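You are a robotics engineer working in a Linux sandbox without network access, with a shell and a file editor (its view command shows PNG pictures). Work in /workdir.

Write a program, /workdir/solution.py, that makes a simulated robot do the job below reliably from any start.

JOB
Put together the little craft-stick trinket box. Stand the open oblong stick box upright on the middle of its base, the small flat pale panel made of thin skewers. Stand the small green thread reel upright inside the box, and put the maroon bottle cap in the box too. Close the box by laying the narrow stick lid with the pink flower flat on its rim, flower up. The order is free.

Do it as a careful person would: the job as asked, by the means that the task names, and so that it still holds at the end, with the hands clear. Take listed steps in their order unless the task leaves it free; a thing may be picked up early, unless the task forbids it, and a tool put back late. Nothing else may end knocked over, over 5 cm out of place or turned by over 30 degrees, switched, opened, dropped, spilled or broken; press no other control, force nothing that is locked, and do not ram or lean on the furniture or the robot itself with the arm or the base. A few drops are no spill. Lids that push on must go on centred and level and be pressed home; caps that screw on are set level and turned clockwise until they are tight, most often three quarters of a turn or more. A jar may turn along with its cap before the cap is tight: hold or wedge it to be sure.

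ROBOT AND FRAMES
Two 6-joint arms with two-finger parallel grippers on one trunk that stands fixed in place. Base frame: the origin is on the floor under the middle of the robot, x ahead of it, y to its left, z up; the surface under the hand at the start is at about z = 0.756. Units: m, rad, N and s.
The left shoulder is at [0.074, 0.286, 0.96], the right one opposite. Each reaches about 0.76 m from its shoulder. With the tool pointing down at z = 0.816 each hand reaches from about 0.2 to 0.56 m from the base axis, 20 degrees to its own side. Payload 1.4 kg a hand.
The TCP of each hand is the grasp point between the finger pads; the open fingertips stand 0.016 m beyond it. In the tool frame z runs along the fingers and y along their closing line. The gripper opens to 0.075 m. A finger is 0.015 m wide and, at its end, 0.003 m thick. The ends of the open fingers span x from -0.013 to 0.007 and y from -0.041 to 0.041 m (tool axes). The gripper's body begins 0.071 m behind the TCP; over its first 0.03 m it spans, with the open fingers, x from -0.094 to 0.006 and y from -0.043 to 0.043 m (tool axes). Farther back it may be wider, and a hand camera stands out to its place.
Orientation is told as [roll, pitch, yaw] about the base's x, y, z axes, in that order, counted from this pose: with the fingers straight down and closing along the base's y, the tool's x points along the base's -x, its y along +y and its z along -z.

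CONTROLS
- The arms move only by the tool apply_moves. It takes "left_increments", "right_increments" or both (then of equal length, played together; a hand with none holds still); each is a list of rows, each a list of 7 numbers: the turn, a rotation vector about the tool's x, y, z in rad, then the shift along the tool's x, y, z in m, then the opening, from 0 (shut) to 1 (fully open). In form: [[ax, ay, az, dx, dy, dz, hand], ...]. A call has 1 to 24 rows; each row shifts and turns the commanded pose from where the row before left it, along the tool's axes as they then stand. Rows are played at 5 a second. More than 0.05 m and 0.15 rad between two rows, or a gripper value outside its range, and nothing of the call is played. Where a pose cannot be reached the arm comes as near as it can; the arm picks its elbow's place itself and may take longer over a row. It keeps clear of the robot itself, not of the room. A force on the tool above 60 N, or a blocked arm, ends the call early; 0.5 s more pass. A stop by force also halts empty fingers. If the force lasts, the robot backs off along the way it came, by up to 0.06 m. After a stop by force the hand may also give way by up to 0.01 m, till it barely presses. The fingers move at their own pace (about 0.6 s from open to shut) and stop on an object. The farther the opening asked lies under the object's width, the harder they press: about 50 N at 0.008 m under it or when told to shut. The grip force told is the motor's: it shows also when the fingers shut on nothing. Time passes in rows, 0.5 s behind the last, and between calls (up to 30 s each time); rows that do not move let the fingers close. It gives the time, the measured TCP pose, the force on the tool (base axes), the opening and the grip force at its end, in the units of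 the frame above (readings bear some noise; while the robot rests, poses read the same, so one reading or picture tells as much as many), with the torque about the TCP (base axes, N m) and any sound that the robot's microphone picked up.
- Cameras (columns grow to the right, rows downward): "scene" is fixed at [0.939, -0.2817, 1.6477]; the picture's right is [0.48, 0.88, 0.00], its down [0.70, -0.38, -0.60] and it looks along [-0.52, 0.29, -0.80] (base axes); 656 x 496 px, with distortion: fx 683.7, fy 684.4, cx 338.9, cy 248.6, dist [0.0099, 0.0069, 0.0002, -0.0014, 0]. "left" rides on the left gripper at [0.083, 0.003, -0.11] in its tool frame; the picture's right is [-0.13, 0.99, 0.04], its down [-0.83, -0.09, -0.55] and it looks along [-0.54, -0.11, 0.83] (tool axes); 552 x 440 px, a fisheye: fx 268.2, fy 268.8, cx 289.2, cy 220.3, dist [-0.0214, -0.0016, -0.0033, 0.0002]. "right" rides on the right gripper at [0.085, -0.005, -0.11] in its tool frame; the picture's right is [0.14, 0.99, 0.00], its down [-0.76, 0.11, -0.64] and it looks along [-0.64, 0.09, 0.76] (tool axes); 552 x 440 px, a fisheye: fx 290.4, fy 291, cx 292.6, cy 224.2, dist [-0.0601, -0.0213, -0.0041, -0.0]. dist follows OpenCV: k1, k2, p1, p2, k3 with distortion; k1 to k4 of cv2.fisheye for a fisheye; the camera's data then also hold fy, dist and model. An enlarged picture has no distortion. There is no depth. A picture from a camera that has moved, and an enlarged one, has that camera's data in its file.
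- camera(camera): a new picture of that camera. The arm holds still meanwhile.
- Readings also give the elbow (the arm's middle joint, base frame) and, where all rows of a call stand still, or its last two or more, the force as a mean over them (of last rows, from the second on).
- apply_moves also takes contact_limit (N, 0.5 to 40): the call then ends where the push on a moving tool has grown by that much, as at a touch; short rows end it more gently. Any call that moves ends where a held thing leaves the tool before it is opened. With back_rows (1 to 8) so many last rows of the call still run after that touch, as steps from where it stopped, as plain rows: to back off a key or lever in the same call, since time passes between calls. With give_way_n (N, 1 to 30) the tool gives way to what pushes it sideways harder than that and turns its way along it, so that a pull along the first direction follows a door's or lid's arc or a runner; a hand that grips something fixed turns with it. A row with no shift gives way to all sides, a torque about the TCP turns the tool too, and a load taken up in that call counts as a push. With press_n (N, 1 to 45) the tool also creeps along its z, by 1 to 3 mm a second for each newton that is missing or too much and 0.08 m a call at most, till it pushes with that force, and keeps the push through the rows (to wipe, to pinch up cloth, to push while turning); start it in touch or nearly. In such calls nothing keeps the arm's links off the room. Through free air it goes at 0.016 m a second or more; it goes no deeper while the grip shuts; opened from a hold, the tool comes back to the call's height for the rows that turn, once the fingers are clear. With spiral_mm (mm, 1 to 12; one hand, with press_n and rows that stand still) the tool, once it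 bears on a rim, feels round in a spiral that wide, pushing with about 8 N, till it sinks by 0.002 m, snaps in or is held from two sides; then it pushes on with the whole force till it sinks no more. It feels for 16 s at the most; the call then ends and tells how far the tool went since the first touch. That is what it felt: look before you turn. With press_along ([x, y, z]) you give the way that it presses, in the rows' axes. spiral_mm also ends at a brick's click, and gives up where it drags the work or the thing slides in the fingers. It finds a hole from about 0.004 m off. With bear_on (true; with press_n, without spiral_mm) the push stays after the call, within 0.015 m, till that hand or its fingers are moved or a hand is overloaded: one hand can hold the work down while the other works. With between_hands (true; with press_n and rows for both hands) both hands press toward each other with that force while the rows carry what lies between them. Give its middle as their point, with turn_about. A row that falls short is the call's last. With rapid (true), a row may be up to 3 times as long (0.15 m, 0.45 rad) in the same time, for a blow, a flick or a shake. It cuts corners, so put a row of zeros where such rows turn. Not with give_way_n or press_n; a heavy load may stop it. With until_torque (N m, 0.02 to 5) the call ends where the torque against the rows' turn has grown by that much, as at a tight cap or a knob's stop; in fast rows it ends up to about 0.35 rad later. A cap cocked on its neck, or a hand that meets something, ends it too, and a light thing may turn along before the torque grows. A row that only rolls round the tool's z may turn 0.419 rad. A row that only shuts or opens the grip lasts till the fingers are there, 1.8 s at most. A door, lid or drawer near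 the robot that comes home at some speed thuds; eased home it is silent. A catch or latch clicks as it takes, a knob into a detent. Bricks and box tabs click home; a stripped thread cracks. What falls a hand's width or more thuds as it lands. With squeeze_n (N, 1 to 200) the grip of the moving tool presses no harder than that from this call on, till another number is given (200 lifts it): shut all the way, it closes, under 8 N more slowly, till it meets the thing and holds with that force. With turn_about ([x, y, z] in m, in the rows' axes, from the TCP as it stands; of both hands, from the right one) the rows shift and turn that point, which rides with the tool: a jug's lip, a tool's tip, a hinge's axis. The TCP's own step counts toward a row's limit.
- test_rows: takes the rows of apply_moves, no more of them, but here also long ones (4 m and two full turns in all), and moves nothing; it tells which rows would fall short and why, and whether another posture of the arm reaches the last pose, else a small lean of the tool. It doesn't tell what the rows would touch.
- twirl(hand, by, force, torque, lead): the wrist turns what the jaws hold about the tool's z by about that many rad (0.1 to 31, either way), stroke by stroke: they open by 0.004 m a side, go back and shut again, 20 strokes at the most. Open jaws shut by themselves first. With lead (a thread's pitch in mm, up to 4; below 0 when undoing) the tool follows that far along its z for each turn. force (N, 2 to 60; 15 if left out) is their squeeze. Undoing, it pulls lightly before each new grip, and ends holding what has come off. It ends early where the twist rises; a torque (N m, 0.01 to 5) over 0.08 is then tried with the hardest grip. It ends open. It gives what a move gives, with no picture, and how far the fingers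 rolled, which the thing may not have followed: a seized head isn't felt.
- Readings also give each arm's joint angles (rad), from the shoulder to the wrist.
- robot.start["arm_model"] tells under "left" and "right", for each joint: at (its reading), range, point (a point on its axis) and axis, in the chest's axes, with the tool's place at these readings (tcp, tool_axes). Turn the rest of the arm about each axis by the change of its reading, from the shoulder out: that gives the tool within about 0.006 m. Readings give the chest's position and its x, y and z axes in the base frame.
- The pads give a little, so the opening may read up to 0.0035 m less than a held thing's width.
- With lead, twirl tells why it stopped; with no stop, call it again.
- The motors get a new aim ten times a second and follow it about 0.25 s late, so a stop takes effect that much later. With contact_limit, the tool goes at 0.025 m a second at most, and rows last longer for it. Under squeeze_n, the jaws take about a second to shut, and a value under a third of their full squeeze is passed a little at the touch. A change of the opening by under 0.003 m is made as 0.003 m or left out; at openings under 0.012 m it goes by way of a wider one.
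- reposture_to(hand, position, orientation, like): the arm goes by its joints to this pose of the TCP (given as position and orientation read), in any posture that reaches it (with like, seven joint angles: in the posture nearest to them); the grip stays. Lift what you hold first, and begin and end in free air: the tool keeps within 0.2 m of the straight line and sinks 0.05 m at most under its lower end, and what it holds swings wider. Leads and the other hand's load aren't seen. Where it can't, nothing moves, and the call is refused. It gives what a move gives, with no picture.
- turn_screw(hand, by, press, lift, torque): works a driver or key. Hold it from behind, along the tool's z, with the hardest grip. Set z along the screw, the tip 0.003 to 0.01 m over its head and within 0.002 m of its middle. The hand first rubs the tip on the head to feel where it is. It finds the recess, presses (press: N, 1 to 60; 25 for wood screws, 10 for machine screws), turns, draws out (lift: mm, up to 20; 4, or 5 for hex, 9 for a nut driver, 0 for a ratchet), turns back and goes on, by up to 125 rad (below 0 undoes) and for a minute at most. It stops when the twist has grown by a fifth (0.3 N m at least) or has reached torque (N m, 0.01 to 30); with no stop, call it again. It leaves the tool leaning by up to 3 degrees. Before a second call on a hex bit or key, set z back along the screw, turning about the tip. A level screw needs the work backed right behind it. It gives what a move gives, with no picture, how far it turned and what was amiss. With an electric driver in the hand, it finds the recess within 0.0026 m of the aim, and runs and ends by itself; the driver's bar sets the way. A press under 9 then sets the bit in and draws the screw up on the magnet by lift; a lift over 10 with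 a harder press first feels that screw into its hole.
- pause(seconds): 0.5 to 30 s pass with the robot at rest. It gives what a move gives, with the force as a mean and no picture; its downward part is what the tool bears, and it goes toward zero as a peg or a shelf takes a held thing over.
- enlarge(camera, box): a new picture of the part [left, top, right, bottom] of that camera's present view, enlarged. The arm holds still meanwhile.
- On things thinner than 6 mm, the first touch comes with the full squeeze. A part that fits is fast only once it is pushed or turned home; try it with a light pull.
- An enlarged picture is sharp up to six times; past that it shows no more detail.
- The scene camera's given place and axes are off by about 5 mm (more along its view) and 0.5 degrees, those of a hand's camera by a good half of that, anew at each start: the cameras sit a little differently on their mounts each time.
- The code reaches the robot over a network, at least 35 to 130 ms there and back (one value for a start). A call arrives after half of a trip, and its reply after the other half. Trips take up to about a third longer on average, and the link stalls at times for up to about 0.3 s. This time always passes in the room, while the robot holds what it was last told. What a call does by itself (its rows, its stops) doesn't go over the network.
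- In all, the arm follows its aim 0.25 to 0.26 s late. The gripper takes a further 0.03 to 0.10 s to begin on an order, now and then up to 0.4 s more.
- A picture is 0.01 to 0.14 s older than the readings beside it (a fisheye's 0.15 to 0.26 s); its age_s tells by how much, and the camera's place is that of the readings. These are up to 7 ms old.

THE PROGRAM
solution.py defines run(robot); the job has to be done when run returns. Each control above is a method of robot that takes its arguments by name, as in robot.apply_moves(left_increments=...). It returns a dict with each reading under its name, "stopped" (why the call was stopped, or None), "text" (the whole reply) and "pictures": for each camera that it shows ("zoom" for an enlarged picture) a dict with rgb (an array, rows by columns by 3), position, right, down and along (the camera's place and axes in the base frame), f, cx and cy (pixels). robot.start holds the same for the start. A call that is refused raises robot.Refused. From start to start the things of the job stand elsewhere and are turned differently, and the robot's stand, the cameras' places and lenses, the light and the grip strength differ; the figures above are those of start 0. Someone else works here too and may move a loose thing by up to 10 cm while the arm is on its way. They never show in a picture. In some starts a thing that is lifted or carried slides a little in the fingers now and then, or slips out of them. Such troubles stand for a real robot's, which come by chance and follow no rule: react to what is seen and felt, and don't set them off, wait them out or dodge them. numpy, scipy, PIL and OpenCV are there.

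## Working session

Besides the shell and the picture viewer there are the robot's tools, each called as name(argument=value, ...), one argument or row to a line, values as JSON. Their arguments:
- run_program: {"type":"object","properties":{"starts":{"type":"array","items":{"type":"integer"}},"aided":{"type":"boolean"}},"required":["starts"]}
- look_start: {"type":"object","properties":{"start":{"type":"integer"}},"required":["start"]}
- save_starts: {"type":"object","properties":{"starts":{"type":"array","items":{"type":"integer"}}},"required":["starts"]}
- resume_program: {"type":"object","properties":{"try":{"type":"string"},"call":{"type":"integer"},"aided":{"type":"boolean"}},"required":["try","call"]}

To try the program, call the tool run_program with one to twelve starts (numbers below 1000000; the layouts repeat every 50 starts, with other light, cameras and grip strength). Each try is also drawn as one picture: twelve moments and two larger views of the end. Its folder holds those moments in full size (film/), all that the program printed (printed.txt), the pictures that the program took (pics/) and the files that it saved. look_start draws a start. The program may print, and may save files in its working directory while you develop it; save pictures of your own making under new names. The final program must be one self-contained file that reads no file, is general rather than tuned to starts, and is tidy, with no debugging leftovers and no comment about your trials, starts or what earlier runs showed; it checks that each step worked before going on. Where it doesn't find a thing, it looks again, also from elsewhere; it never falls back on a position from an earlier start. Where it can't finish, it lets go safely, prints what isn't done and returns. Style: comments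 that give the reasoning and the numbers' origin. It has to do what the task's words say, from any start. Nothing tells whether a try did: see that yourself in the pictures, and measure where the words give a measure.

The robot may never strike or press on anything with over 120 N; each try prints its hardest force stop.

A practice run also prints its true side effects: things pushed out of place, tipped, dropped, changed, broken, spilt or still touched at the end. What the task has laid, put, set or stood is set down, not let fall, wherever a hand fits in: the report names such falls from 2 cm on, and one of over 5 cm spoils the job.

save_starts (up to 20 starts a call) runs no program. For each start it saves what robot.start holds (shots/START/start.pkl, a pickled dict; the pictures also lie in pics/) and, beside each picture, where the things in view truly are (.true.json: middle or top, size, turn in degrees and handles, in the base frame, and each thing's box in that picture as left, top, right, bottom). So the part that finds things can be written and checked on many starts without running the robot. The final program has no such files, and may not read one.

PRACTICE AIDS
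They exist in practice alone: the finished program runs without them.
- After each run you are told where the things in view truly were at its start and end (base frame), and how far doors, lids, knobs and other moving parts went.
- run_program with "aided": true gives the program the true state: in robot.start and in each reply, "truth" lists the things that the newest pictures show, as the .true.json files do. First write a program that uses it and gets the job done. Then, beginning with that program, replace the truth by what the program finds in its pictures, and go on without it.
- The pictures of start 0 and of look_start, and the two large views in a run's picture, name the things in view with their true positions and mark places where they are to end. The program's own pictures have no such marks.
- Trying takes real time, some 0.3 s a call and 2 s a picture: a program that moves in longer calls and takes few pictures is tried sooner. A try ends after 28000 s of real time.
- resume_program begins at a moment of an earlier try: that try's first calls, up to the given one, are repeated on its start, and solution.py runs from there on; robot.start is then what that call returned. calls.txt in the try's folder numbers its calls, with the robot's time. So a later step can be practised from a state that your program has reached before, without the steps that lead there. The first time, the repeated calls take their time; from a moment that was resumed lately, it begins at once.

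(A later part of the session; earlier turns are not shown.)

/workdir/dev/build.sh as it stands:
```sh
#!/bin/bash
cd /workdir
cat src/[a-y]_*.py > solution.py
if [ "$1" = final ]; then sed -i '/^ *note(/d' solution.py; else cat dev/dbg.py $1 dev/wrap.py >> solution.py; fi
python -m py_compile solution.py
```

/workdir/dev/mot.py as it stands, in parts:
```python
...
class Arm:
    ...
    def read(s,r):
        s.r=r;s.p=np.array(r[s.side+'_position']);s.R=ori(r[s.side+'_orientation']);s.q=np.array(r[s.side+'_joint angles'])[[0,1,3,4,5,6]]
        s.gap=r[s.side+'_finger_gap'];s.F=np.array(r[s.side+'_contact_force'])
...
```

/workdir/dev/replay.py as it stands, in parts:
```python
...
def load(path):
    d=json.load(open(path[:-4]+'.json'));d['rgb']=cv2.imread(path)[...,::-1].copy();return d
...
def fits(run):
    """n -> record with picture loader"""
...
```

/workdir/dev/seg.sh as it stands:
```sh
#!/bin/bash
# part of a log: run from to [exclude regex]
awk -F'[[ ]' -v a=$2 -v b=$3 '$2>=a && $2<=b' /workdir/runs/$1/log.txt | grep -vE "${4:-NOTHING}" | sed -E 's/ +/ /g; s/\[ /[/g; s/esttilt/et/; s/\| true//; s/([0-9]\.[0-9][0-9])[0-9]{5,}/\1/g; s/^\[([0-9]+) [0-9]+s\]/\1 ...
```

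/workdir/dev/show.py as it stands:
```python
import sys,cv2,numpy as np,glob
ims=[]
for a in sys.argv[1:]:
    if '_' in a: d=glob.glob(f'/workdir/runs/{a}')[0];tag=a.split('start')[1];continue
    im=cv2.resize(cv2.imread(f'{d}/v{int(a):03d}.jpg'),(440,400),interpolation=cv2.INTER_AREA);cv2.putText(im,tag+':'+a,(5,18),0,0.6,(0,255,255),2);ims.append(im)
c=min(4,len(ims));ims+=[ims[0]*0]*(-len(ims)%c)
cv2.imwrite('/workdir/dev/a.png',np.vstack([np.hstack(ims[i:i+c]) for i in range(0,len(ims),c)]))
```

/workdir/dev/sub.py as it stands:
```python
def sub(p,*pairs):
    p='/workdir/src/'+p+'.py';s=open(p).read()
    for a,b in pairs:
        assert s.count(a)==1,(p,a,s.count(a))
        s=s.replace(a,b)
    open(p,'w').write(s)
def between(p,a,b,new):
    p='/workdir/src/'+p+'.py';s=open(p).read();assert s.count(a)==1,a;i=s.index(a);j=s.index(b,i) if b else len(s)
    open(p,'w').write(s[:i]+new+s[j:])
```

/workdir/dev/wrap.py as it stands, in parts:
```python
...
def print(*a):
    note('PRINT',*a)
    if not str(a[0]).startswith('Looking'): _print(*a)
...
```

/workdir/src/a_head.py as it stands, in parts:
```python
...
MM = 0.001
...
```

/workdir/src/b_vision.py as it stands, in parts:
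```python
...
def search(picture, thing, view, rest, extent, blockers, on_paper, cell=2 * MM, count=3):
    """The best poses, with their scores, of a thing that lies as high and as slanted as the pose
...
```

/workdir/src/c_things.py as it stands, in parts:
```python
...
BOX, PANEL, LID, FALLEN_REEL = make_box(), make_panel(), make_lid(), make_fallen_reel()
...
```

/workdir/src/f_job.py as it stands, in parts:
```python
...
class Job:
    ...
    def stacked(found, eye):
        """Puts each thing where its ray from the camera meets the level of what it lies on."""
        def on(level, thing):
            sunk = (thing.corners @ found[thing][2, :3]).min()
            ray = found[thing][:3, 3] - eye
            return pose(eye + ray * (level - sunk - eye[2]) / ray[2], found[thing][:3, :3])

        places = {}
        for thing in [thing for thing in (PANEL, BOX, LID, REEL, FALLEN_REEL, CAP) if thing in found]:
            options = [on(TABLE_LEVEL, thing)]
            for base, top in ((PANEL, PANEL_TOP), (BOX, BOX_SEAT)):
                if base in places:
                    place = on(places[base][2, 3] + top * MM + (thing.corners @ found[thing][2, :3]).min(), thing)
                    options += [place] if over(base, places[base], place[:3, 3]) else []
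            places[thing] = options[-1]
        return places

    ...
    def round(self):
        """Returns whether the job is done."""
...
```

```bash
cd /workdir && dev/seg.sh 050_start201 495 612 "fit reel|fit cap|fit panel|fit box|fit fallen|survey panel|survey box" 150 | cut -c1-150 | head -70; dev/seg.sh 050_start218 8 22 "fit " 150;  dev/seg.sh 050_start201 8 24 "fit " 150
```

```text
497 fit lid -0.1 0.0 [0. 0. 0. 0. 0. 0.] #426
498 fit lid 0.0 0.05 [-3.6 -1.4 2.8 -0. 0. -5.5] #427
499 fit lid 0.0 0.7 [13.8 -5.4 11.9 0.2 0.1 -3. ] #428
500 fit lid 0.0 0.35 [1.2 2. -0. 0. 0. -2.5] #429
501 fit lid 0.0 0.12 [0.6 -2.9 -2.2 -0. 0. 0.3] #430
501 fit lid 0.15 0.04 [-4. -2.1 3.1 -3.9 -0. -2.9] #431
501 survey lid  [462.5 41. 761. ] yaw 84 tilt 0 err [32.8 -24.9 49.8] et 0.0
501 MOVE lid to box left lean 30 gap 0.056 cost 3.2 [30.8 15.4 25.4]
504 search lid [(0.26, [-74.0, 45.0]), (0.21, [-98.0, 7.0]), (0.22, [-112.0, 46.0])] #432
505 fit lid 0.0 0.22 [-1.5 1.5 -0.8 0.3 -0.2 -5.3] #433
506 fit lid 0.0 0.12 [-1. 1.2 0.2 0.1 0.1 -0.9] #434
507 fit lid 0.0 0.17 [-2.4 -3.2 -0.7 -0.1 -0.1 2.9] #435
508 fit lid 0.0 0.08 [-8.8 1.4 -1.2 -0.4 0.1 1.8] #436
508 fit lid 0.15 0.33 [-2.4 0.8 -1.1 6.5 -4. -7.3] #437
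508 fit lid 0.15 0.12 [-1. 1.2 0.2 0.8 0.7 -0.5] #438
508 fit lid 0.15 0.18 [3.9 -4.5 -1. -5.4 11. 5.6] #439
508 fit lid 0.15 0.09 [1.4 -0.7 0.4 0.3 -2.4 2.6] #440
508 PRINT Looking again, since the lid is not where it was.
511 fit lid 0.0 0.44 [-4. 4.9 -4.9 0. 0. 0. ] #441
511 fit lid 0.0 0.45 [0.1 3.2 -6.4 0.1 -0. 0.8] #442
512 fit lid 0.0 0.29 [-1.2 1.3 -5.9 -0. -0.1 -2.3] #443
512 fit lid 0.15 0.47 [-4. 5.4 -5.3 1. -1.7 -0.7] #444
512 fit lid 0.15 0.48 [1. 3.3 -5.8 1.2 -1.8 -0.1] #445
512 fit lid 0.15 0.35 [-2.9 2. -5.8 3.1 2. -3. ] #446
513 fit lid -0.1 0.48 [0. -0. 0. 0. 0. 0.1] #447
514 fit lid 0.0 0.49 [12.3 -3.4 8.9 0.1 -0.1 -3.9] #448
515 fit lid 0.0 0.19 [4.8 -4.6 1.7 0.1 0. 2.1] #449
516 fit lid 0.0 0.18 [-4.7 2.4 -7. 0. 0.2 0.6] #450
516 fit lid 0.15 0.49 [11.9 -3.1 8.4 0.4 -1.2 -4.4] #451
516 fit lid 0.15 0.24 [2.4 -0. -3.5 5.6 -1.3 2. ] #452
516 fit lid 0.15 0.22 [-2.9 -2.3 0.3 0.7 4.3 1. ] #453
524 survey lid  [462.5 41. 761. ] yaw 84 tilt 0 err [32.8 -24.9 49.8] et 0.0
524 MOVE lid to box left lean 30 gap 0.056 cost 3.6 [32.9 15. 25.4]
527 search lid [(0.28, [-71.0, 62.0]), (0.23, [-109.0, 62.0]), (0.2, [-78.0, 97.0])] #465
528 fit lid 0.0 0.3 [2.4 -3.5 -5. -0.2 -1. 1.9] #466
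529 fit lid 0.0 0.14 [1.3 -2.6 -5.4 0.5 -0. 2.9] #467
530 fit lid 0.0 0.19 [-4.8 3. 0.3 -0.3 -0.1 1.4] #468
531 fit lid 0.0 0.09 [-3.6 6.2 -1.9 0.3 0.2 2.6] #469
531 fit lid 0.15 0.35 [1.5 -3. -2.5 2.5 -4.7 2.4] #470
531 fit lid 0.15 0.2 [1.3 -1.4 -4.9 2.1 -2.5 2.1] #471
531 fit lid 0.15 0.22 [-6. 2.1 1.4 -3.5 -0.6 1.7] #472
531 fit lid 0.15 0.18 [-3.6 3.1 -4. 0.6 3.9 -2.7] #473
531 PRINT Looking again, since the lid is not where it was.
534 fit lid 0.0 0.47 [-4.3 5.1 -5.2 0.1 -0. 0. ] #474
534 fit lid 0.0 0.47 [-0.3 3.5 -6.7 0.1 0. 0.8] #475
535 fit lid 0.0 0.25 [1.9 -0.1 -0.1 0.1 0.1 -1.3] #476
535 fit lid 0.15 0.48 [-1.2 3.9 -2. 1.3 -2.2 -1. ] #477
535 fit lid 0.15 0.46 [-2.6 5.1 -8.4 1.3 -5.2 -0.9] #478
535 fit lid 0.15 0.32 [2.7 -1.3 1.7 1.6 0.7 -1.3] #479
536 fit lid -0.1 0.45 [0. -0. 0. 0. -0. 0.] #480
537 fit lid 0.0 0.48 [12.4 -3.6 9. 0.1 -0.1 -3.9] #481
538 fit lid 0.0 0.18 [-4.5 2.1 -6.9 0.1 0.1 0.5] #482
539 fit lid 0.0 0.2 [4.4 -3.9 0.9 0.1 0. 2.1] #483
539 fit lid 0.15 0.48 [11.8 -3.1 8.3 0.5 -1.4 -4.5] #484
539 fit lid 0.15 0.14 [-5. 1.2 -3.7 -0.1 3.5 2.9] #485
539 fit lid 0.15 0.25 [2.1 0.7 -4.1 6.2 -1.3 2.2] #486
547 survey lid  [462.5 41. 761. ] yaw 84 tilt 0 err [32.8 -24.9 49.8] et 0.0
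550 search lid [(0.42, [-33.0, 11.0]), (0.24, [-26.0, -24.0]), (0.23, [-93.0, -8.0])] #498
551 fit lid 0.0 0.09 [0.6 1.5 -0.4 -1.3 0.3 -0.6] #499
552 fit lid 0.0 0.09 [0.5 7.6 0.3 -0. -0.1 -3. ] #500
553 fit lid 0.0 0.1 [1.9 1.8 0.3 0. -0.1 0.3] #501
554 fit lid 0.0 0.06 [-0.2 1.1 -1.3 -1.1 1.2 2.8] #502
554 fit lid 0.15 0.23 [1.3 1. 1.5 -8.2 -0.8 -0.9] #503
554 fit lid 0.15 0.15 [0.7 8.2 1. 4.5 3.4 -1.1] #504
554 fit lid 0.15 0.1 [1. 2.8 0. 0.3 1.5 -0.2] #505
554 fit lid 0.15 0.06 [-0.7 1.1 -0.8 -1.8 0.8 2.3] #506
556 search lid [(0.34, [-61.0, -8.0]), (0.25, [-62.0, -43.0]), (0.24, [-96.0, -26.0])] #507
557 fit lid 0.12 0.15 [0.6 -1. 0.7 -0.2 -0.3 0.6] #508
558 fit lid 0.12 0.13 [-8.4 -6.4 5.5 -0. -1.2 1.3] #509
559 fit lid 0.12 0.16 [-2.1 5.3 -1.7 -0.4 0.3 -1.6] #510
8 survey panel  [579. 0.4 757. ] yaw 178 tilt 0 err [11.7 0.9 3. ] et 0.0
8 survey box  [497.3 -251.4 757. ] yaw 162 tilt 0 err [13.5 4.8 3. ] et 0.0
8 survey lid  [437.5 -124.3 757. ] yaw -24 tilt 0 err [12.2 3.7 3. ] et 0.0
8 survey reel  [575. 193. 757.] yaw -16 tilt 0 err [11.3 -1.4 3. ] et 0.0
8 survey cap  [375. 202. 757.] yaw -54 tilt 0 err [15.3 -2. 3. ] et 0.0
8 fill plan: stay 17.0 move 13.0
8 MOVE box to [44. 0.] right lean 20 gap 0.075 cost 13.0 [3.6 -0. 45.4]
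10 calibrate right [-5.2 3.1 1.5] 0.63 #6
11 search box [(0.41, [42.0, -72.0]), (0.22, [6.0, -61.0])] #7
12 look box [79.9 1.6]  [556.4 -324.3 757. ] yaw 160 tilt 0 err [3.6 4.3 -4. ] et 0.0
12 bias right [4. -4. -4.] shift [49.1 -73.5 -7. ] True
12 PRINT Looking again, since the box is not where it was.
22 survey panel  [579. 0.4 757. ] yaw 178 tilt 0 err [11.8 0.6 3. ] et 0.0
22 survey box  [556.4 -324.3 757. ] yaw 160 tilt 0 err [12.3 6.1 3. ] et 0.0
22 survey lid  [437.5 -124.3 757. ] yaw -24 tilt 0 err [12.3 3.6 3. ] et 0.0
22 survey reel  [575. 193. 757.] yaw -16 tilt 0 err [11.3 -1.5 3. ] et 0.0
22 survey cap  [375. 202. 757.] yaw -54 tilt 0 err [15.3 -2. 3. ] et 0.0
22 fill plan: stay 27.5 move 13.9
22 MOVE box to [44. 0.] right lean 30 gap 0.024 cost 13.9 [3.8 -28.4 50.4]
8 survey panel  [534.6 30.9 761. ] yaw -108 tilt 0 err [-12.5 5.9 -1. ] et 0.0
8 survey box  [593. -145.3 761. ] yaw 146 tilt 0 err [-9.6 1.6 -1. ] et 0.0
8 survey lid  [431.7 -230.2 761. ] yaw 94 tilt 0 err [-12.2 0.8 -1. ] et 0.0
8 survey reel  [550. 158. 761.] yaw -18 tilt 0 err [-13. 7.1 -1. ] et 0.0
8 survey cap  [454. 258. 761.] yaw -11 tilt 0 err [-15.7 8.5 -1. ] et 0.0
8 fill plan: stay 20.4 move 13.8
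8 MOVE box to [46. -8.] right lean 20 gap 0.024 cost 13.8 [43.4 3.6 50.4]
11 calibrate right [-1.1 2.2 1.3] 0.82 #6
12 search box [(0.7, [6.0, 63.0]), (0.29, [-30.0, 85.0]), (0.21, [-59.0, 121.0])] #7
13 look box [74.4 2.4]  [588.9 -79.3 761. ] yaw 149 tilt 0 err [0.6 -0.1 3.4] et 0.0
13 bias right [4. 4. 4.] shift [6.1 64.3 4.4] True
13 PRINT Looking again, since the box is not where it was.
24 survey panel  [534.6 30.9 761. ] yaw -108 tilt 0 err [-12.9 6. -1. ] et 0.0
24 survey box  [588.9 -79.3 761. ] yaw 149 tilt 0 err [-9.8 2.2 -1. ] et 0.0
24 survey lid  [431.7 -230.2 761. ] yaw 94 tilt 0 err [-12.2 0.8 -1. ] et 0.0
24 survey reel  [550. 158. 761.] yaw -18 tilt 0 err [-13. 7.1 -1. ] et 0.0
24 survey cap  [454. 258. 761.] yaw -11 tilt 0 err [-15.7 8.4 -1. ] et 0.0
24 fill plan: stay 22.1 move 13.9
24 MOVE box to [46. -8.] right lean 30 gap 0.024 cost 13.9 [43.5 6.2 50.4]
```

```bash
cd /workdir && dev/seg.sh 050_start250 395 446 "fit " 170; grep "MOVE lid" runs/050_start250/log.txt
```

```text
395 climb 14 at 20 of 32 short 2.7
397 hold lid 36.9 -0.12  [583.1 -78.6 827. ] yaw 111 tilt 2 err [-1.4 0.6 3.1] et 1.7
398 search box [(0.65, [-1.0, 8.0]), (0.16, [61.0, -13.0]), (0.25, [-138.0, 35.0])] #272
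401 look box [79.3 1.2]  [552.6 -18.8 763. ] yaw 111 tilt 0 err [1.1 0.5 0.8] et 0.0
401 bias right [3.3 7. -3.2] shift [0.3 8.5 0.2] False
401 seat cost 0.2 [0. 0. 43.8] 0
403 hold lid 36.9 -0.12  [553.1 -18.6 819. ] yaw 111 tilt 2 err [-1.8 0.2 4.1] et 1.8
404 look box [45.1 2.1]  [552.6 -18.8 763. ] yaw 111 tilt 0 err [0.3 0.4 1.4] et 0.0
405 hold lid 36.9 -0.12  [553.1 -18.6 819. ] yaw 111 tilt 2 err [-1.8 0.2 4.1] et 1.8
405 miss [1.6 -0. -14.9 0.3 -0.2 0. ] press 0.8 stalls 0 lead [1.6 16.3 -8. -2.4 6. 5.9] margins [34.7 48.6]
407 look box [45.1 2.1]  [552.6 -18.8 763. ] yaw 111 tilt 0 err [-0.1 0.3 1.9] et 0.0
408 hold lid 36.9 -0.12  [555.1 -18.6 816. ] yaw 111 tilt 3 err [-1.2 1. 4.8] et 2.4
408 miss [-1.4 -0.9 -12.1 0.1 0.4 0.2] press -2.6 stalls 0 lead [1.6 13.1 -15.7 13. 6.5 5.3] margins [35.5 49.8]
410 look box [43.9 2.2]  [552.6 -18.8 763. ] yaw 111 tilt 0 err [-0.2 0.3 2.2] et 0.0
411 hold lid 36.9 -0.12  [555.1 -18.6 816. ] yaw 111 tilt 3 err [-1.3 0.9 4.7] et 2.4
411 miss [-1.4 -0.8 -11.7 0.1 0.4 0.3] press -3.1 stalls 0 lead [1.6 13.7 -17.2 12.2 6.5 5.4] margins [35.6 49.8]
413 look box [41.5 2.2]  [552.6 -18.8 763. ] yaw 111 tilt 0 err [0. 0.4 2.3] et 0.0
414 hold lid 36.9 -0.12  [554.1 -18.6 816. ] yaw 111 tilt 2 err [-1.7 -0.1 3.7] et 1.9
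414 miss [0.2 0.3 -10.6 0.3 -0.1 0.6] press -1.8 stalls 0 lead [2.1 10.2 -11.3 5.5 6.1 0.4] margins [35. 49.2]
416 look box [37.8 2.3]  [552.6 -18.8 763. ] yaw 111 tilt 0 err [-0.1 0.7 2.5] et 0.0
417 hold lid 36.3 0.1  [559.3 -14.7 808. ] yaw 117 tilt 3 err [-1.1 1.3 2.9] et 2.6
417 miss [-5.7 -4.7 -1.6 0.3 -0.5 -0.5] press -2.1 stalls 0 lead [0.9 11. -13.5 10.4 5.6 0.5] margins [35.2 50.5]
419 look box [36.6 2.1]  [553.6 -18.8 762. ] yaw 112 tilt 1 err [0.4 0.2 4.1] et 0.0
420 hold lid 35.5 0.1  [559.4 -15.7 807. ] yaw 120 tilt 2 err [-0.7 0.5 2.7] et 7.9
420 miss [-1.1 0.1 0.2 2.9 -5.1 -0.4] press -0.5 stalls 0 lead [4.8 11.1 -7.6 6.1 8. 4.4] margins [34.6 49.1]
422 look box [39. 2.4]  [555.6 -18.8 763. ] yaw 111 tilt 1 err [-0.4 1.1 3.2] et 0.0
423 hold lid 35.5 -0.12  [560.4 -16.7 808. ] yaw 120 tilt 5 err [0.4 2.6 3.7] et 1.5
423 miss [-3.1 -0.8 -1.7 -0. 0.6 0.4] press 1.7 stalls 0 lead [4.3 -13.3 11.1 0.3 2.2 6.3] margins [61.7 62.8]
425 look box [36.6 2.4]  [555.6 -18.8 763. ] yaw 111 tilt 0 err [-0.1 1.6 3.3] et 0.0
426 hold lid 35.5 -0.12  [558.4 -16.7 808. ] yaw 120 tilt 5 err [0.5 2.2 3.1] et 1.5
426 miss [-1.2 -0.4 -1. 0. 0.6 0.4] press 1.7 stalls 0 lead [4.8 -7.5 -1.4 22.5 1.8 6.5] margins [63.3 63.1]
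428 look box [36.6 2.4]  [555.6 -18.8 763. ] yaw 111 tilt 0 err [-0.1 1.7 3.5] et 0.0
429 hold lid 35.5 -0.12  [558.4 -16.7 808. ] yaw 120 tilt 5 err [0.5 2.2 3.2] et 1.5
429 miss [-1.2 -0.3 -0.9 0.1 0.6 0.5] press 1.8 stalls 1 lead [4.5 -7.7 -1. 23.2 0.6 11.1] margins [63.2 63.1]
429 at seat [-3.4 -2.6 -0.9 0.1 0.6 0.5]  [558.4 -16.7 808. ] yaw 120 tilt 5 err [0.5 2.2 3.2] et 1.5
430 opened 47.5 of 47.5
446 survey panel  [555.5 -18.7 756. ] yaw -68 tilt 0 err [-2.7 -3.1 4. ] et 0.0
446 survey box  [555.6 -18.8 763. ] yaw 111 tilt 0 err [-3.1 -5.6 4. ] et 0.0
446 survey lid  [559.4 -15.7 808. ] yaw 120 tilt 0 err [-3.3 -4.5 2.8] et 0.0
446 PRINT The trinket box is put together.
[369 322s] MOVE lid to box right lean 30 gap 0.056 cost 3.9 [30.8 15.4 25.4]
```

```bash
cd /workdir && cat > dev/t43.py <<'EOF'
import re,glob,pickle,numpy as np
out=[]
for d in sorted(glob.glob('runs/0[45][0-9]_start*')):
    if not re.search(r'runs/(041|044|049|050)',d): continue
    F=pickle.load(open(d+'/fits.pkl','rb'));best={};true={}
    for l in open(d+'/log.txt'):
        m=re.search(r'fit (lid|box) (\S+) (\S+).*#(\d+)',l)
        if m and F[int(m[4])]['data'].get('cam')=='scene':
            s=float(m[3])-float(m[2])
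            if s>max(best.get(m[1],(0.5,))[0],0.5): best[m[1]]=(s,F[int(m[4])]['trial'][4][2,3]*1e3)
        m=re.search(r'survey (lid|box) \| true \[(.*?)\]',l)
        if m:
            true[m[1]]=float(m[2].split()[2])
            if m[1]=='lid':
                if len(best)==2 and 'box' in true: out.append((true['lid']-true['box'],best['lid'][1]-best['box'][1],d))
                best={};true={}
a=np.array([o[:2] for o in out]);e=a[:,1]-a[:,0]
for name,m in (('low',a[:,0]<10),('high',a[:,0]>=10)): print(name,m.sum(),np.percentile(a[m,1],[0,2,10,50,90,98,100]).round(1))
print([(round(o[0]),round(o[1]),o[2]) for o in out if 10<o[0]<42])
EOF
python dev/t43.py; dev/seg.sh 050_start252 125 150 "fit " 170; python dev/show.py 050_start201 428 432 498
```

```text
low 253 [-17.9 -12.1  -8.6  -2.4   4.9  19.3  20.3]
high 50 [38.1 38.7 42.6 45.4 50.4 52.4 53.4]
[]
125 hold cap 2.8 None  [522. -31. 801.] yaw -175 tilt 3 err [-2.1 -7.3 9.4] et 2.9
125 miss [1. -2.1 -17.7 1.4 1.6 0.2] press -0.5 stalls 0 lead [-2.2 -5.5 7.1 -14.8 -2.5 -3.2] margins [67.2 64.5]
127 look box [82.9 1.5]  [518.5 -17.7 775. ] yaw 113 tilt 0 err [-5.2 -8.5 8.9] et 0.0
128 hold cap 2.8 None  [523. -33. 800.] yaw -175 tilt 2 err [-1.6 -7.3 10.4] et 3.5
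128 miss [0. -2.9 -17.5 1.9 2.2 0.4] press 0.0 stalls 0 lead [-3.1 -4.9 -0.5 0.7 -1.1 -3. ] margins [68.2 65.6]
130 look box [83.5 1.5]  [518.5 -17.7 775. ] yaw 113 tilt 0 err [-5.4 -9.1 8.6] et 0.0
131 hold cap 2.8 None  [523. -34. 801.] yaw -175 tilt 2 err [-2.5 -7.9 9.2] et 3.6
131 miss [0.8 -2. -17.6 2. 2. 0.5] press -0.3 stalls 0 lead [-4.8 -6.5 2.1 -8.9 -2.4 -0.4] margins [67.8 65.5]
133 look box [84.8 1.4]  [518.5 -17.7 775. ] yaw 113 tilt 0 err [-5.4 -9.4 9.1] et 0.0
134 hold cap 2.8 0.1  [525. -37. 802.] yaw -175 tilt 2 err [-2.6 -7.9 9.2] et 4.2
134 miss [-1.2 0.7 -18.1 2.4 2.7 0.2] press 0.0 stalls 0 lead [-3.3 -5.9 2.2 -1.1 0.4 1.4] margins [67.8 66.2]
136 look box [84.1 1.4]  [518.5 -17.7 775. ] yaw 113 tilt 0 err [-6.2 -8.9 7.2] et 0.0
137 hold cap 2.8 None  [525. -37. 802.] yaw -175 tilt 3 err [-2.4 -7.8 7.6] et 2.6
137 miss [-2.2 1.4 -18.4 0.8 0.8 0.7] press 3.0 stalls 1 lead [-3.9 23.5 -16.6 18.4 -1.4 -5.7] margins [55.2 60.3]
139 look box [81.1 1.4]  [518.5 -17.7 775. ] yaw 113 tilt 0 err [-5.2 -9.3 7.8] et 0.0
140 hold cap 2.8 -0.12  [523. -36. 798.] yaw -175 tilt 4 err [-2.3 -7.7 8.5] et 2.6
140 miss [0.6 -0.1 -14.6 0.3 -0.2 -0.2] press 0.0 stalls 1 lead [-3.6 12.4 -0.4 1.8 -0.5 -3.5] margins [53.1 58.8]
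142 look box [81.1 1.4]  [518.5 -17.7 775. ] yaw 113 tilt 0 err [-5.5 -9.3 7.3] et 0.0
143 hold cap 2.8 None  [525. -37. 799.] yaw -175 tilt 3 err [-2.9 -7.9 7. ] et 2.5
143 miss [-0.8 0.2 -14.7 0.3 0.2 0.1] press 2.3 stalls 2 lead [-2.9 17.7 -0.5 -2.6 0.3 5.1] margins [53.2 59.4]
145 look box [81.1 1.4]  [518.5 -17.7 775. ] yaw 113 tilt 0 err [-6.2 -9.1 5.8] et 0.0
146 hold cap 2.8 None  [523. -36. 794.] yaw -174 tilt 4 err [-0.9 -9. 10.1] et 2.6
146 miss [-1.3 0.6 -14.3 0.5 0.2 0.2] press 3.2 stalls 3 lead [-3.1 19.5 -1.5 0. 0.6 -2.4] margins [53.3 59.6]
146 at seat [-1.3 0.6 -14.3 0.5 0.2 0.2]  [523. -36. 794.] yaw -174 tilt 4 err [-0.9 -9. 10.1] et 2.6
147 PRINT Looking again, since something is in the way of the cap.
148 seat cost 1.2 [600. 60. 760.] -15
150 hold cap 2.8 -0.12  [603. 51. 786.] yaw 175 tilt 4 err [0.7 -3.8 7.5] et 2.4
```

View /workdir/dev/a.png

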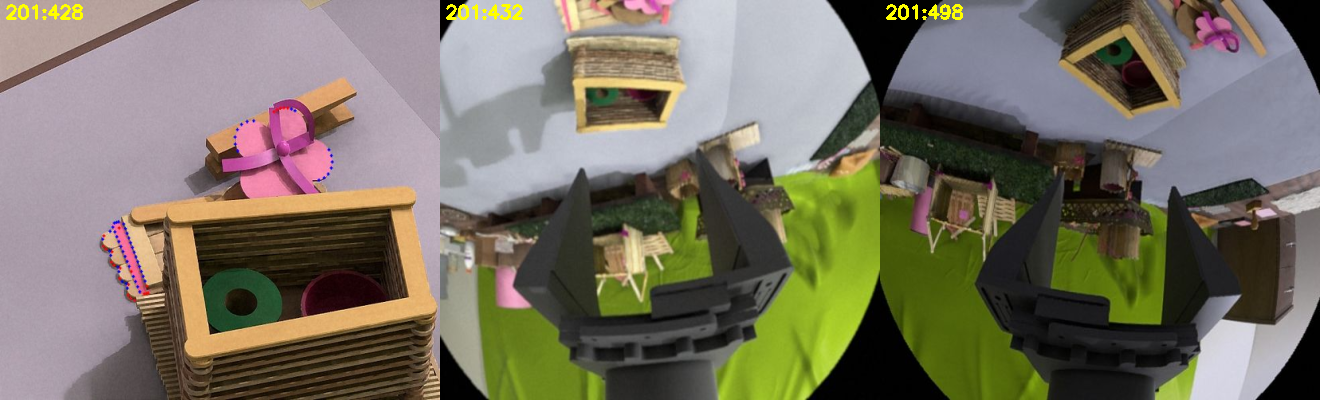

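```bash
cd /workdir && cat > /tmp/e.py <<'EOF'
exec(open('/workdir/dev/sub.py').read())
sub('f_job',
('''        """Puts each thing where its ray from the camera meets the level of what it lies on."""
''','''        """Puts each thing where its ray from the camera meets the level of what it lies on. Its size
        in the picture tells its height to 2 cm, enough to know a thing on the box from one behind it."""
'''),
('''                if base in places:
''','''                if base in places and (base is PANEL or found[thing][2, 3] > found[BOX][2, 3] + 24 * MM):
'''))
EOF
python /tmp/e.py; dev/build.sh; cp -r src dev/src_v11
```

```text
(no output)
```

run_program(
  starts=[256,257,258,259,260,261,262,263,264,265,266,267],
  aided=true,
)

```text
start 256: the program ran to its end; ended at 368 s after 507 calls; force stops 0; side effects: none; picture: runs/051_start256/film.png
truly, at the start (base frame, m): stick box middle [0.618, -0.288, 0.778], turned 180.0 degrees; middle of the skewer panel, across the skewers top [0.623, -0.153, 0.763], turned -15.0 degrees; green thread reel middle [0.579, 0.116, 0.765], turned 5.0 degrees; stick box top [0.618, -0.285, 0.765], turned -176.0 degrees; maroon bottle cap middle [0.437, 0.201, 0.761], turned -153.0 degrees; flower lid middle [0.424, -0.189, 0.769], turned 12.0 degrees; peg lever middle [0.487, 0.051, 0.766], turned to -0.0 degrees (shut 0.0, open 16.0); clamping peg middle [0.487, 0.057, 0.759], turned -90.0 degrees; skewer panel middle [0.623, -0.153, 0.759], turned -15.0 degrees
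truly, at the end (base frame, m): stick box middle [0.619, -0.149, 0.785], turned 70.0 degrees; middle of the skewer panel, across the skewers top [0.623, -0.153, 0.763], turned -15.0 degrees; green thread reel middle [0.628, -0.134, 0.782], turned -95.0 degrees; stick box top [0.622, -0.15, 0.772], turned 74.0 degrees; maroon bottle cap middle [0.617, -0.168, 0.778], turned 7.0 degrees; flower lid middle [0.625, -0.149, 0.821], turned 76.0 degrees; cotton rag middle [0.518, 0.705, 0.756], its own corners [[0.36, 0.824, 0.757], [0.394, 0.566, 0.758], [0.658, 0.594, 0.756], [0.625, 0.851, 0.758]], 100% lying open
truly, parts that move: peg lever turns from 0 (shut) to 16 (open) degrees: -0 at the start, -0 to -0 on the way, -0 at the end
The trinket box is put together.

start 257: the program ran to its end; ended at 293 s after 367 calls; force stops 0; side effects: none; picture: runs/051_start257/film.png
truly, at the start (base frame, m): stick box middle [0.498, -0.201, 0.774], turned -61.0 degrees; middle of the skewer panel, across the skewers top [0.513, -0.01, 0.758], turned 139.0 degrees; green thread reel middle [0.552, 0.2, 0.761], turned -28.0 degrees; stick box top [0.496, -0.202, 0.76], turned -57.0 degrees; maroon bottle cap middle [0.547, 0.324, 0.757], turned -65.0 degrees; flower lid middle [0.369, -0.16, 0.764], turned 112.0 degrees; peg lever middle [0.432, 0.097, 0.762], turned to -0.0 degrees (shut 0.0, open 16.0); clamping peg middle [0.433, 0.103, 0.755], turned -97.0 degrees; skewer panel middle [0.513, -0.01, 0.755], turned 139.0 degrees
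truly, at the end (base frame, m): stick box middle [0.513, -0.011, 0.781], turned 44.0 degrees; middle of the skewer panel, across the skewers top [0.513, -0.01, 0.758], turned 139.0 degrees; green thread reel middle [0.526, 0.001, 0.777], turned -20.0 degrees; stick box top [0.515, -0.013, 0.767], turned 49.0 degrees; maroon bottle cap middle [0.5, -0.026, 0.773], turned -135.0 degrees; flower lid middle [0.517, -0.012, 0.817], turned 54.0 degrees
truly, parts that move: peg lever turns from 0 (shut) to 16 (open) degrees: -0 at the start, -0 to -0 on the way, -0 at the end
The trinket box is put together.

start 258: the program ran to its end; ended at 267 s after 370 calls; force stops 0; side effects: none; picture: runs/051_start258/film.png
truly, at the start (base frame, m): stick box middle [0.492, -0.031, 0.78], turned 7.0 degrees; middle of the skewer panel, across the skewers top [0.5, 0.082, 0.765], turned -81.0 degrees; green thread reel middle [0.515, 0.272, 0.768], turned 75.0 degrees; stick box top [0.493, -0.033, 0.767], turned 12.0 degrees; maroon bottle cap middle [0.475, 0.33, 0.764], turned 24.0 degrees; flower lid middle [0.344, -0.008, 0.771], turned -76.0 degrees; peg lever middle [0.347, 0.242, 0.768], turned to -0.0 degrees (shut 0.0, open 16.0); clamping peg middle [0.346, 0.249, 0.761], turned -84.0 degrees; skewer panel middle [0.5, 0.082, 0.761], turned -81.0 degrees; pen stand with a star middle [0.642, 0.213, 0.799], turned -136.0 degrees; braided stick pot middle [0.738, 0.275, 0.884], turned -74.0 degrees
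truly, at the end (base frame, m): stick box middle [0.495, 0.085, 0.787], turned 2.0 degrees; middle of the skewer panel, across the skewers top [0.5, 0.082, 0.765], turned -81.0 degrees; green thread reel middle [0.513, 0.084, 0.784], turned 82.0 degrees; stick box top [0.495, 0.083, 0.774], turned 6.0 degrees; maroon bottle cap middle [0.477, 0.079, 0.78], turned -65.0 degrees; flower lid middle [0.495, 0.084, 0.823], turned -168.0 degrees; cotton rag middle [0.359, 0.792, 0.758], its own corners [[0.188, 0.893, 0.759], [0.251, 0.64, 0.76], [0.51, 0.698, 0.758], [0.449, 0.95, 0.76]], 100% lying open; peg lever middle [0.347, 0.242, 0.768], turned to -0.0 degrees (shut 0.0, open 16.0); clamping peg middle [0.346, 0.249, 0.761], turned -84.0 degrees
truly, parts that move: peg lever turns from 0 (shut) to 16 (open) degrees: -0 at the start, -0 to -0 on the way, -0 at the end
The trinket box is put together.

start 259: the program ran to its end; ended at 387 s after 485 calls; force stops 0; side effects: none; picture: runs/051_start259/film.png
truly, at the start (base frame, m): stick box middle [0.572, -0.24, 0.778], turned 108.0 degrees; middle of the skewer panel, across the skewers top [0.577, -0.046, 0.763], turned -167.0 degrees; green thread reel middle [0.618, 0.102, 0.766], turned -42.0 degrees; stick box top [0.574, -0.239, 0.765], turned 112.0 degrees; maroon bottle cap middle [0.424, 0.109, 0.762], turned -67.0 degrees; flower lid middle [0.378, -0.23, 0.769], turned 148.0 degrees; peg lever middle [0.503, -0.001, 0.767], turned to -0.0 degrees (shut 0.0, open 16.0); clamping peg middle [0.503, 0.005, 0.759], turned -95.0 degrees; skewer panel middle [0.577, -0.046, 0.759], turned -167.0 degrees
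truly, at the end (base frame, m): stick box middle [0.575, -0.046, 0.785], turned 97.0 degrees; middle of the skewer panel, across the skewers top [0.577, -0.046, 0.763], turned -167.0 degrees; green thread reel middle [0.574, -0.028, 0.782], turned -108.0 degrees; stick box top [0.578, -0.046, 0.772], turned 101.0 degrees; maroon bottle cap middle [0.581, -0.066, 0.778], turned -53.0 degrees; flower lid middle [0.581, -0.042, 0.821], turned 107.0 degrees
truly, parts that move: peg lever turns from 0 (shut) to 16 (open) degrees: -0 at the start, -0 to -0 on the way, -0 at the end
The trinket box is put together.

start 260: the program ran to its end; ended at 345 s after 433 calls; force stops 0; side effects: none; picture: runs/051_start260/film.png
truly, at the start (base frame, m): stick box middle [0.544, -0.258, 0.783], turned -176.0 degrees; middle of the skewer panel, across the skewers top [0.548, -0.118, 0.768], turned -56.0 degrees; green thread reel middle [0.511, -0.011, 0.771], turned 121.0 degrees; stick box top [0.543, -0.255, 0.77], turned -171.0 degrees; maroon bottle cap middle [0.532, 0.135, 0.767], turned 53.0 degrees; flower lid middle [0.394, -0.203, 0.774], turned -38.0 degrees; peg lever middle [0.466, -0.002, 0.771], turned to -0.0 degrees (shut 0.0, open 16.0); clamping peg middle [0.466, 0.005, 0.764], turned -94.0 degrees; skewer panel middle [0.548, -0.118, 0.764], turned -56.0 degrees; wood chip middle [0.656, -0.331, 0.839], turned -119.0 degrees
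truly, at the end (base frame, m): stick box middle [0.549, -0.122, 0.79], turned -153.0 degrees; middle of the skewer panel, across the skewers top [0.548, -0.118, 0.768], turned -56.0 degrees; green thread reel middle [0.53, -0.132, 0.787], turned 153.0 degrees; stick box top [0.547, -0.12, 0.777], turned -149.0 degrees; maroon bottle cap middle [0.565, -0.111, 0.783], turned -10.0 degrees; flower lid middle [0.545, -0.121, 0.826], turned -146.0 degrees; cotton rag middle [0.504, 0.651, 0.761], its own corners [[0.356, 0.782, 0.762], [0.37, 0.522, 0.763], [0.635, 0.53, 0.761], [0.622, 0.789, 0.763]], 100% lying open
truly, parts that move: peg lever turns from 0 (shut) to 16 (open) degrees: -0 at the start, -0 to -0 on the way, -0 at the end
The trinket box is put together.

start 261: the program ran to its end; ended at 295 s after 406 calls; force stops 0; side effects: none; picture: runs/051_start261/film.png
truly, at the start (base frame, m): stick box middle [0.574, -0.125, 0.78], turned -34.0 degrees; middle of the skewer panel, across the skewers top [0.524, 0.106, 0.765], turned 38.0 degrees; green thread reel middle [0.566, 0.31, 0.767], turned 74.0 degrees; stick box top [0.573, -0.127, 0.767], turned -30.0 degrees; maroon bottle cap middle [0.479, 0.264, 0.763], turned -140.0 degrees; flower lid middle [0.436, -0.099, 0.77], turned 150.0 degrees; peg lever middle [0.424, 0.165, 0.768], turned to -0.0 degrees (shut 0.0, open 16.0); clamping peg middle [0.423, 0.172, 0.761], turned -83.0 degrees; skewer panel middle [0.524, 0.106, 0.761], turned 38.0 degrees
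truly, at the end (base frame, m): stick box middle [0.523, 0.105, 0.787], turned -58.0 degrees; middle of the skewer panel, across the skewers top [0.524, 0.106, 0.765], turned 38.0 degrees; green thread reel middle [0.532, 0.089, 0.784], turned 81.0 degrees; stick box top [0.521, 0.104, 0.774], turned -54.0 degrees; maroon bottle cap middle [0.508, 0.121, 0.78], turned -102.0 degrees; flower lid middle [0.521, 0.109, 0.823], turned 131.0 degrees; cotton rag middle [0.431, 0.745, 0.758], its own corners [[0.26, 0.845, 0.759], [0.324, 0.593, 0.76], [0.583, 0.651, 0.758], [0.52, 0.903, 0.76]], 100% lying open
truly, parts that move: peg lever turns from 0 (shut) to 16 (open) degrees: -0 at the start, -0 to -0 on the way, -0 at the end
The trinket box is put together.

start 262: the program ran to its end; ended at 308 s after 400 calls; force stops 0; side effects: none; picture: runs/051_start262/film.png
truly, at the start (base frame, m): stick box middle [0.519, -0.017, 0.792], turned 49.0 degrees; middle of the skewer panel, across the skewers top [0.528, 0.133, 0.777], turned -94.0 degrees; green thread reel middle [0.479, 0.33, 0.78], turned -138.0 degrees; stick box top [0.522, -0.018, 0.779], turned 53.0 degrees; maroon bottle cap middle [0.336, 0.381, 0.776], turned -70.0 degrees; flower lid middle [0.403, 0.019, 0.783], turned -83.0 degrees; peg lever middle [0.41, 0.212, 0.781], turned to -0.0 degrees (shut 0.0, open 16.0); clamping peg middle [0.409, 0.218, 0.773], turned -85.0 degrees; skewer panel middle [0.528, 0.133, 0.773], turned -94.0 degrees
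truly, at the end (base frame, m): stick box middle [0.525, 0.127, 0.799], turned 168.0 degrees; middle of the skewer panel, across the skewers top [0.528, 0.133, 0.777], turned -94.0 degrees; green thread reel middle [0.503, 0.133, 0.796], turned -145.0 degrees; stick box top [0.526, 0.129, 0.786], turned 173.0 degrees; maroon bottle cap middle [0.546, 0.127, 0.792], turned 159.0 degrees; flower lid middle [0.525, 0.128, 0.835], turned 178.0 degrees; cotton rag middle [0.433, 0.76, 0.771], its own corners [[0.265, 0.865, 0.771], [0.322, 0.611, 0.772], [0.583, 0.663, 0.77], [0.526, 0.916, 0.772]], 100% lying open
truly, parts that move: peg lever turns from 0 (shut) to 16 (open) degrees: -0 at the start, -0 to -0 on the way, -0 at the end
The trinket box is put together.

start 263: the program ran to its end; ended at 270 s after 368 calls; force stops 0; side effects: none; picture: runs/051_start263/film.png
truly, at the start (base frame, m): stick box middle [0.494, -0.257, 0.777], turned -66.0 degrees; middle of the skewer panel, across the skewers top [0.515, -0.118, 0.762], turned -105.0 degrees; green thread reel middle [0.529, 0.025, 0.765], turned 61.0 degrees; stick box top [0.492, -0.258, 0.764], turned -61.0 degrees; maroon bottle cap middle [0.522, 0.09, 0.761], turned -72.0 degrees; flower lid middle [0.347, -0.308, 0.768], turned -139.0 degrees; peg lever middle [0.475, -0.005, 0.765], turned to -0.0 degrees (shut 0.0, open 16.0); clamping peg middle [0.476, 0.001, 0.758], turned -95.0 degrees; skewer panel middle [0.515, -0.118, 0.758], turned -105.0 degrees
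truly, at the end (base frame, m): stick box middle [0.512, -0.114, 0.784], turned 159.0 degrees; middle of the skewer panel, across the skewers top [0.515, -0.118, 0.762], turned -105.0 degrees; green thread reel middle [0.492, -0.106, 0.781], turned -1.0 degrees; stick box top [0.513, -0.112, 0.771], turned 163.0 degrees; maroon bottle cap middle [0.53, -0.112, 0.777], turned 160.0 degrees; flower lid middle [0.51, -0.109, 0.82], turned 167.0 degrees; cotton rag middle [0.503, 0.649, 0.755], its own corners [[0.356, 0.782, 0.756], [0.366, 0.522, 0.757], [0.632, 0.526, 0.755], [0.623, 0.785, 0.757]], 100% lying open
truly, parts that move: peg lever turns from 0 (shut) to 16 (open) degrees: -0 at the start, -0 to -0 on the way, -0 at the end
The trinket box is put together.

start 264: the program ran to its end; ended at 365 s after 501 calls; force stops 0; side effects: none; picture: runs/051_start264/film.png
truly, at the start (base frame, m): stick box middle [0.471, -0.307, 0.777], turned 139.0 degrees; middle of the skewer panel, across the skewers top [0.506, -0.139, 0.762], turned -179.0 degrees; green thread reel middle [0.483, 0.121, 0.764], turned 84.0 degrees; stick box top [0.472, -0.305, 0.764], turned 143.0 degrees; maroon bottle cap middle [0.423, 0.147, 0.76], turned 127.0 degrees; flower lid middle [0.386, -0.157, 0.768], turned -97.0 degrees; peg lever middle [0.409, -0.025, 0.765], turned to -0.0 degrees (shut 0.0, open 16.0); clamping peg middle [0.409, -0.018, 0.758], turned -94.0 degrees; skewer panel middle [0.506, -0.139, 0.758], turned -179.0 degrees
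truly, at the end (base frame, m): stick box middle [0.508, -0.136, 0.784], turned -95.0 degrees; green thread reel middle [0.496, -0.155, 0.781], turned 120.0 degrees; maroon bottle cap middle [0.505, -0.117, 0.777], turned -129.0 degrees; flower lid middle [0.505, -0.137, 0.82], turned -86.0 degrees; cotton rag middle [0.565, 0.62, 0.755], its own corners [[0.415, 0.75, 0.756], [0.431, 0.49, 0.757], [0.696, 0.5, 0.755], [0.681, 0.759, 0.757]], 100% lying open
truly, parts that move: peg lever turns from 0 (shut) to 16 (open) degrees: -0 at the start, -0 to -0 on the way, -0 at the end
The trinket box is put together.

start 265: the program ran to its end; ended at 361 s after 471 calls; force stops 0; side effects: none; picture: runs/051_start265/film.png
truly, at the start (base frame, m): stick box middle [0.549, -0.16, 0.776], turned -108.0 degrees; middle of the skewer panel, across the skewers top [0.562, 0.001, 0.76], turned -111.0 degrees; green thread reel middle [0.499, 0.163, 0.763], turned -6.0 degrees; stick box top [0.547, -0.159, 0.762], turned -104.0 degrees; maroon bottle cap middle [0.373, 0.124, 0.759], turned 142.0 degrees; flower lid middle [0.377, -0.192, 0.766], turned 72.0 degrees; peg lever middle [0.423, 0.103, 0.764], turned to -0.0 degrees (shut 0.0, open 16.0); clamping peg middle [0.423, 0.11, 0.757], turned -89.0 degrees; skewer panel middle [0.562, 0.001, 0.757], turned -111.0 degrees; wood chip middle [0.727, -0.245, 0.831], turned -114.0 degrees
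truly, at the end (base frame, m): stick box middle [0.562, 0.0, 0.783], turned 152.0 degrees; middle of the skewer panel, across the skewers top [0.562, 0.001, 0.76], turned -111.0 degrees; green thread reel middle [0.544, 0.012, 0.779], turned -60.0 degrees; stick box top [0.563, 0.002, 0.769], turned 156.0 degrees; maroon bottle cap middle [0.581, -0.008, 0.775], turned 13.0 degrees; flower lid middle [0.562, 0.004, 0.819], turned 162.0 degrees
truly, parts that move: peg lever turns from 0 (shut) to 16 (open) degrees: -0 at the start, -0 to -0 on the way, -0 at the end
The trinket box is put together.

start 266: the program ran to its end; ended at 474 s after 592 calls; force stops 0; side effects: none; picture: runs/051_start266/film.png
truly, at the start (base frame, m): stick box middle [0.531, -0.303, 0.78], turned -14.0 degrees; middle of the skewer panel, across the skewers top [0.555, -0.103, 0.765], turned -100.0 degrees; green thread reel middle [0.514, 0.051, 0.767], turned 107.0 degrees; stick box top [0.531, -0.305, 0.767], turned -10.0 degrees; maroon bottle cap middle [0.541, 0.179, 0.763], turned -28.0 degrees; flower lid middle [0.377, -0.298, 0.771], turned 179.0 degrees; peg lever middle [0.453, 0.022, 0.768], turned to -0.0 degrees (shut 0.0, open 16.0); clamping peg middle [0.454, 0.028, 0.761], turned -95.0 degrees; skewer panel middle [0.555, -0.103, 0.761], turned -100.0 degrees; wood chip middle [0.669, -0.311, 0.835], turned -120.0 degrees
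truly, at the end (base frame, m): stick box middle [0.553, -0.104, 0.787], turned 163.0 degrees; green thread reel middle [0.532, -0.095, 0.784], turned 65.0 degrees; stick box top [0.553, -0.101, 0.774], turned 167.0 degrees; flower lid middle [0.553, -0.098, 0.823], turned 173.0 degrees
truly, parts that move: peg lever turns from 0 (shut) to 16 (open) degrees: -0 at the start, -0 to -0 on the way, -0 at the end
The trinket box is put together.

start 267: the program ran to its end; ended at 305 s after 374 calls; force stops 0; side effects: none; picture: runs/051_start267/film.png
truly, at the start (base frame, m): stick box middle [0.569, -0.139, 0.792], turned 109.0 degrees; middle of the skewer panel, across the skewers top [0.418, 0.014, 0.776], turned -155.0 degrees; green thread reel middle [0.488, 0.15, 0.779], turned 127.0 degrees; stick box top [0.572, -0.138, 0.778], turned 113.0 degrees; maroon bottle cap middle [0.37, 0.236, 0.775], turned 3.0 degrees; flower lid middle [0.428, -0.151, 0.782], turned -160.0 degrees; skewer panel middle [0.418, 0.014, 0.773], turned -155.0 degrees; peg lever middle [0.448, 0.131, 0.78], turned to -0.0 degrees (shut 0.0, open 16.0); clamping peg middle [0.448, 0.137, 0.773], turned -87.0 degrees
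truly, at the end (base frame, m): stick box middle [0.415, 0.014, 0.799], turned 105.0 degrees; middle of the skewer panel, across the skewers top [0.418, 0.014, 0.776], turned -155.0 degrees; green thread reel middle [0.41, 0.035, 0.795], turned 60.0 degrees; stick box top [0.417, 0.015, 0.785], turned 109.0 degrees; maroon bottle cap middle [0.421, 0.0, 0.791], turned -32.0 degrees; flower lid middle [0.421, 0.017, 0.834], turned 117.0 degrees
truly, parts that move: peg lever turns from 0 (shut) to 16 (open) degrees: -0 at the start, -0 to -0 on the way, -0 at the end
The trinket box is put together.
```

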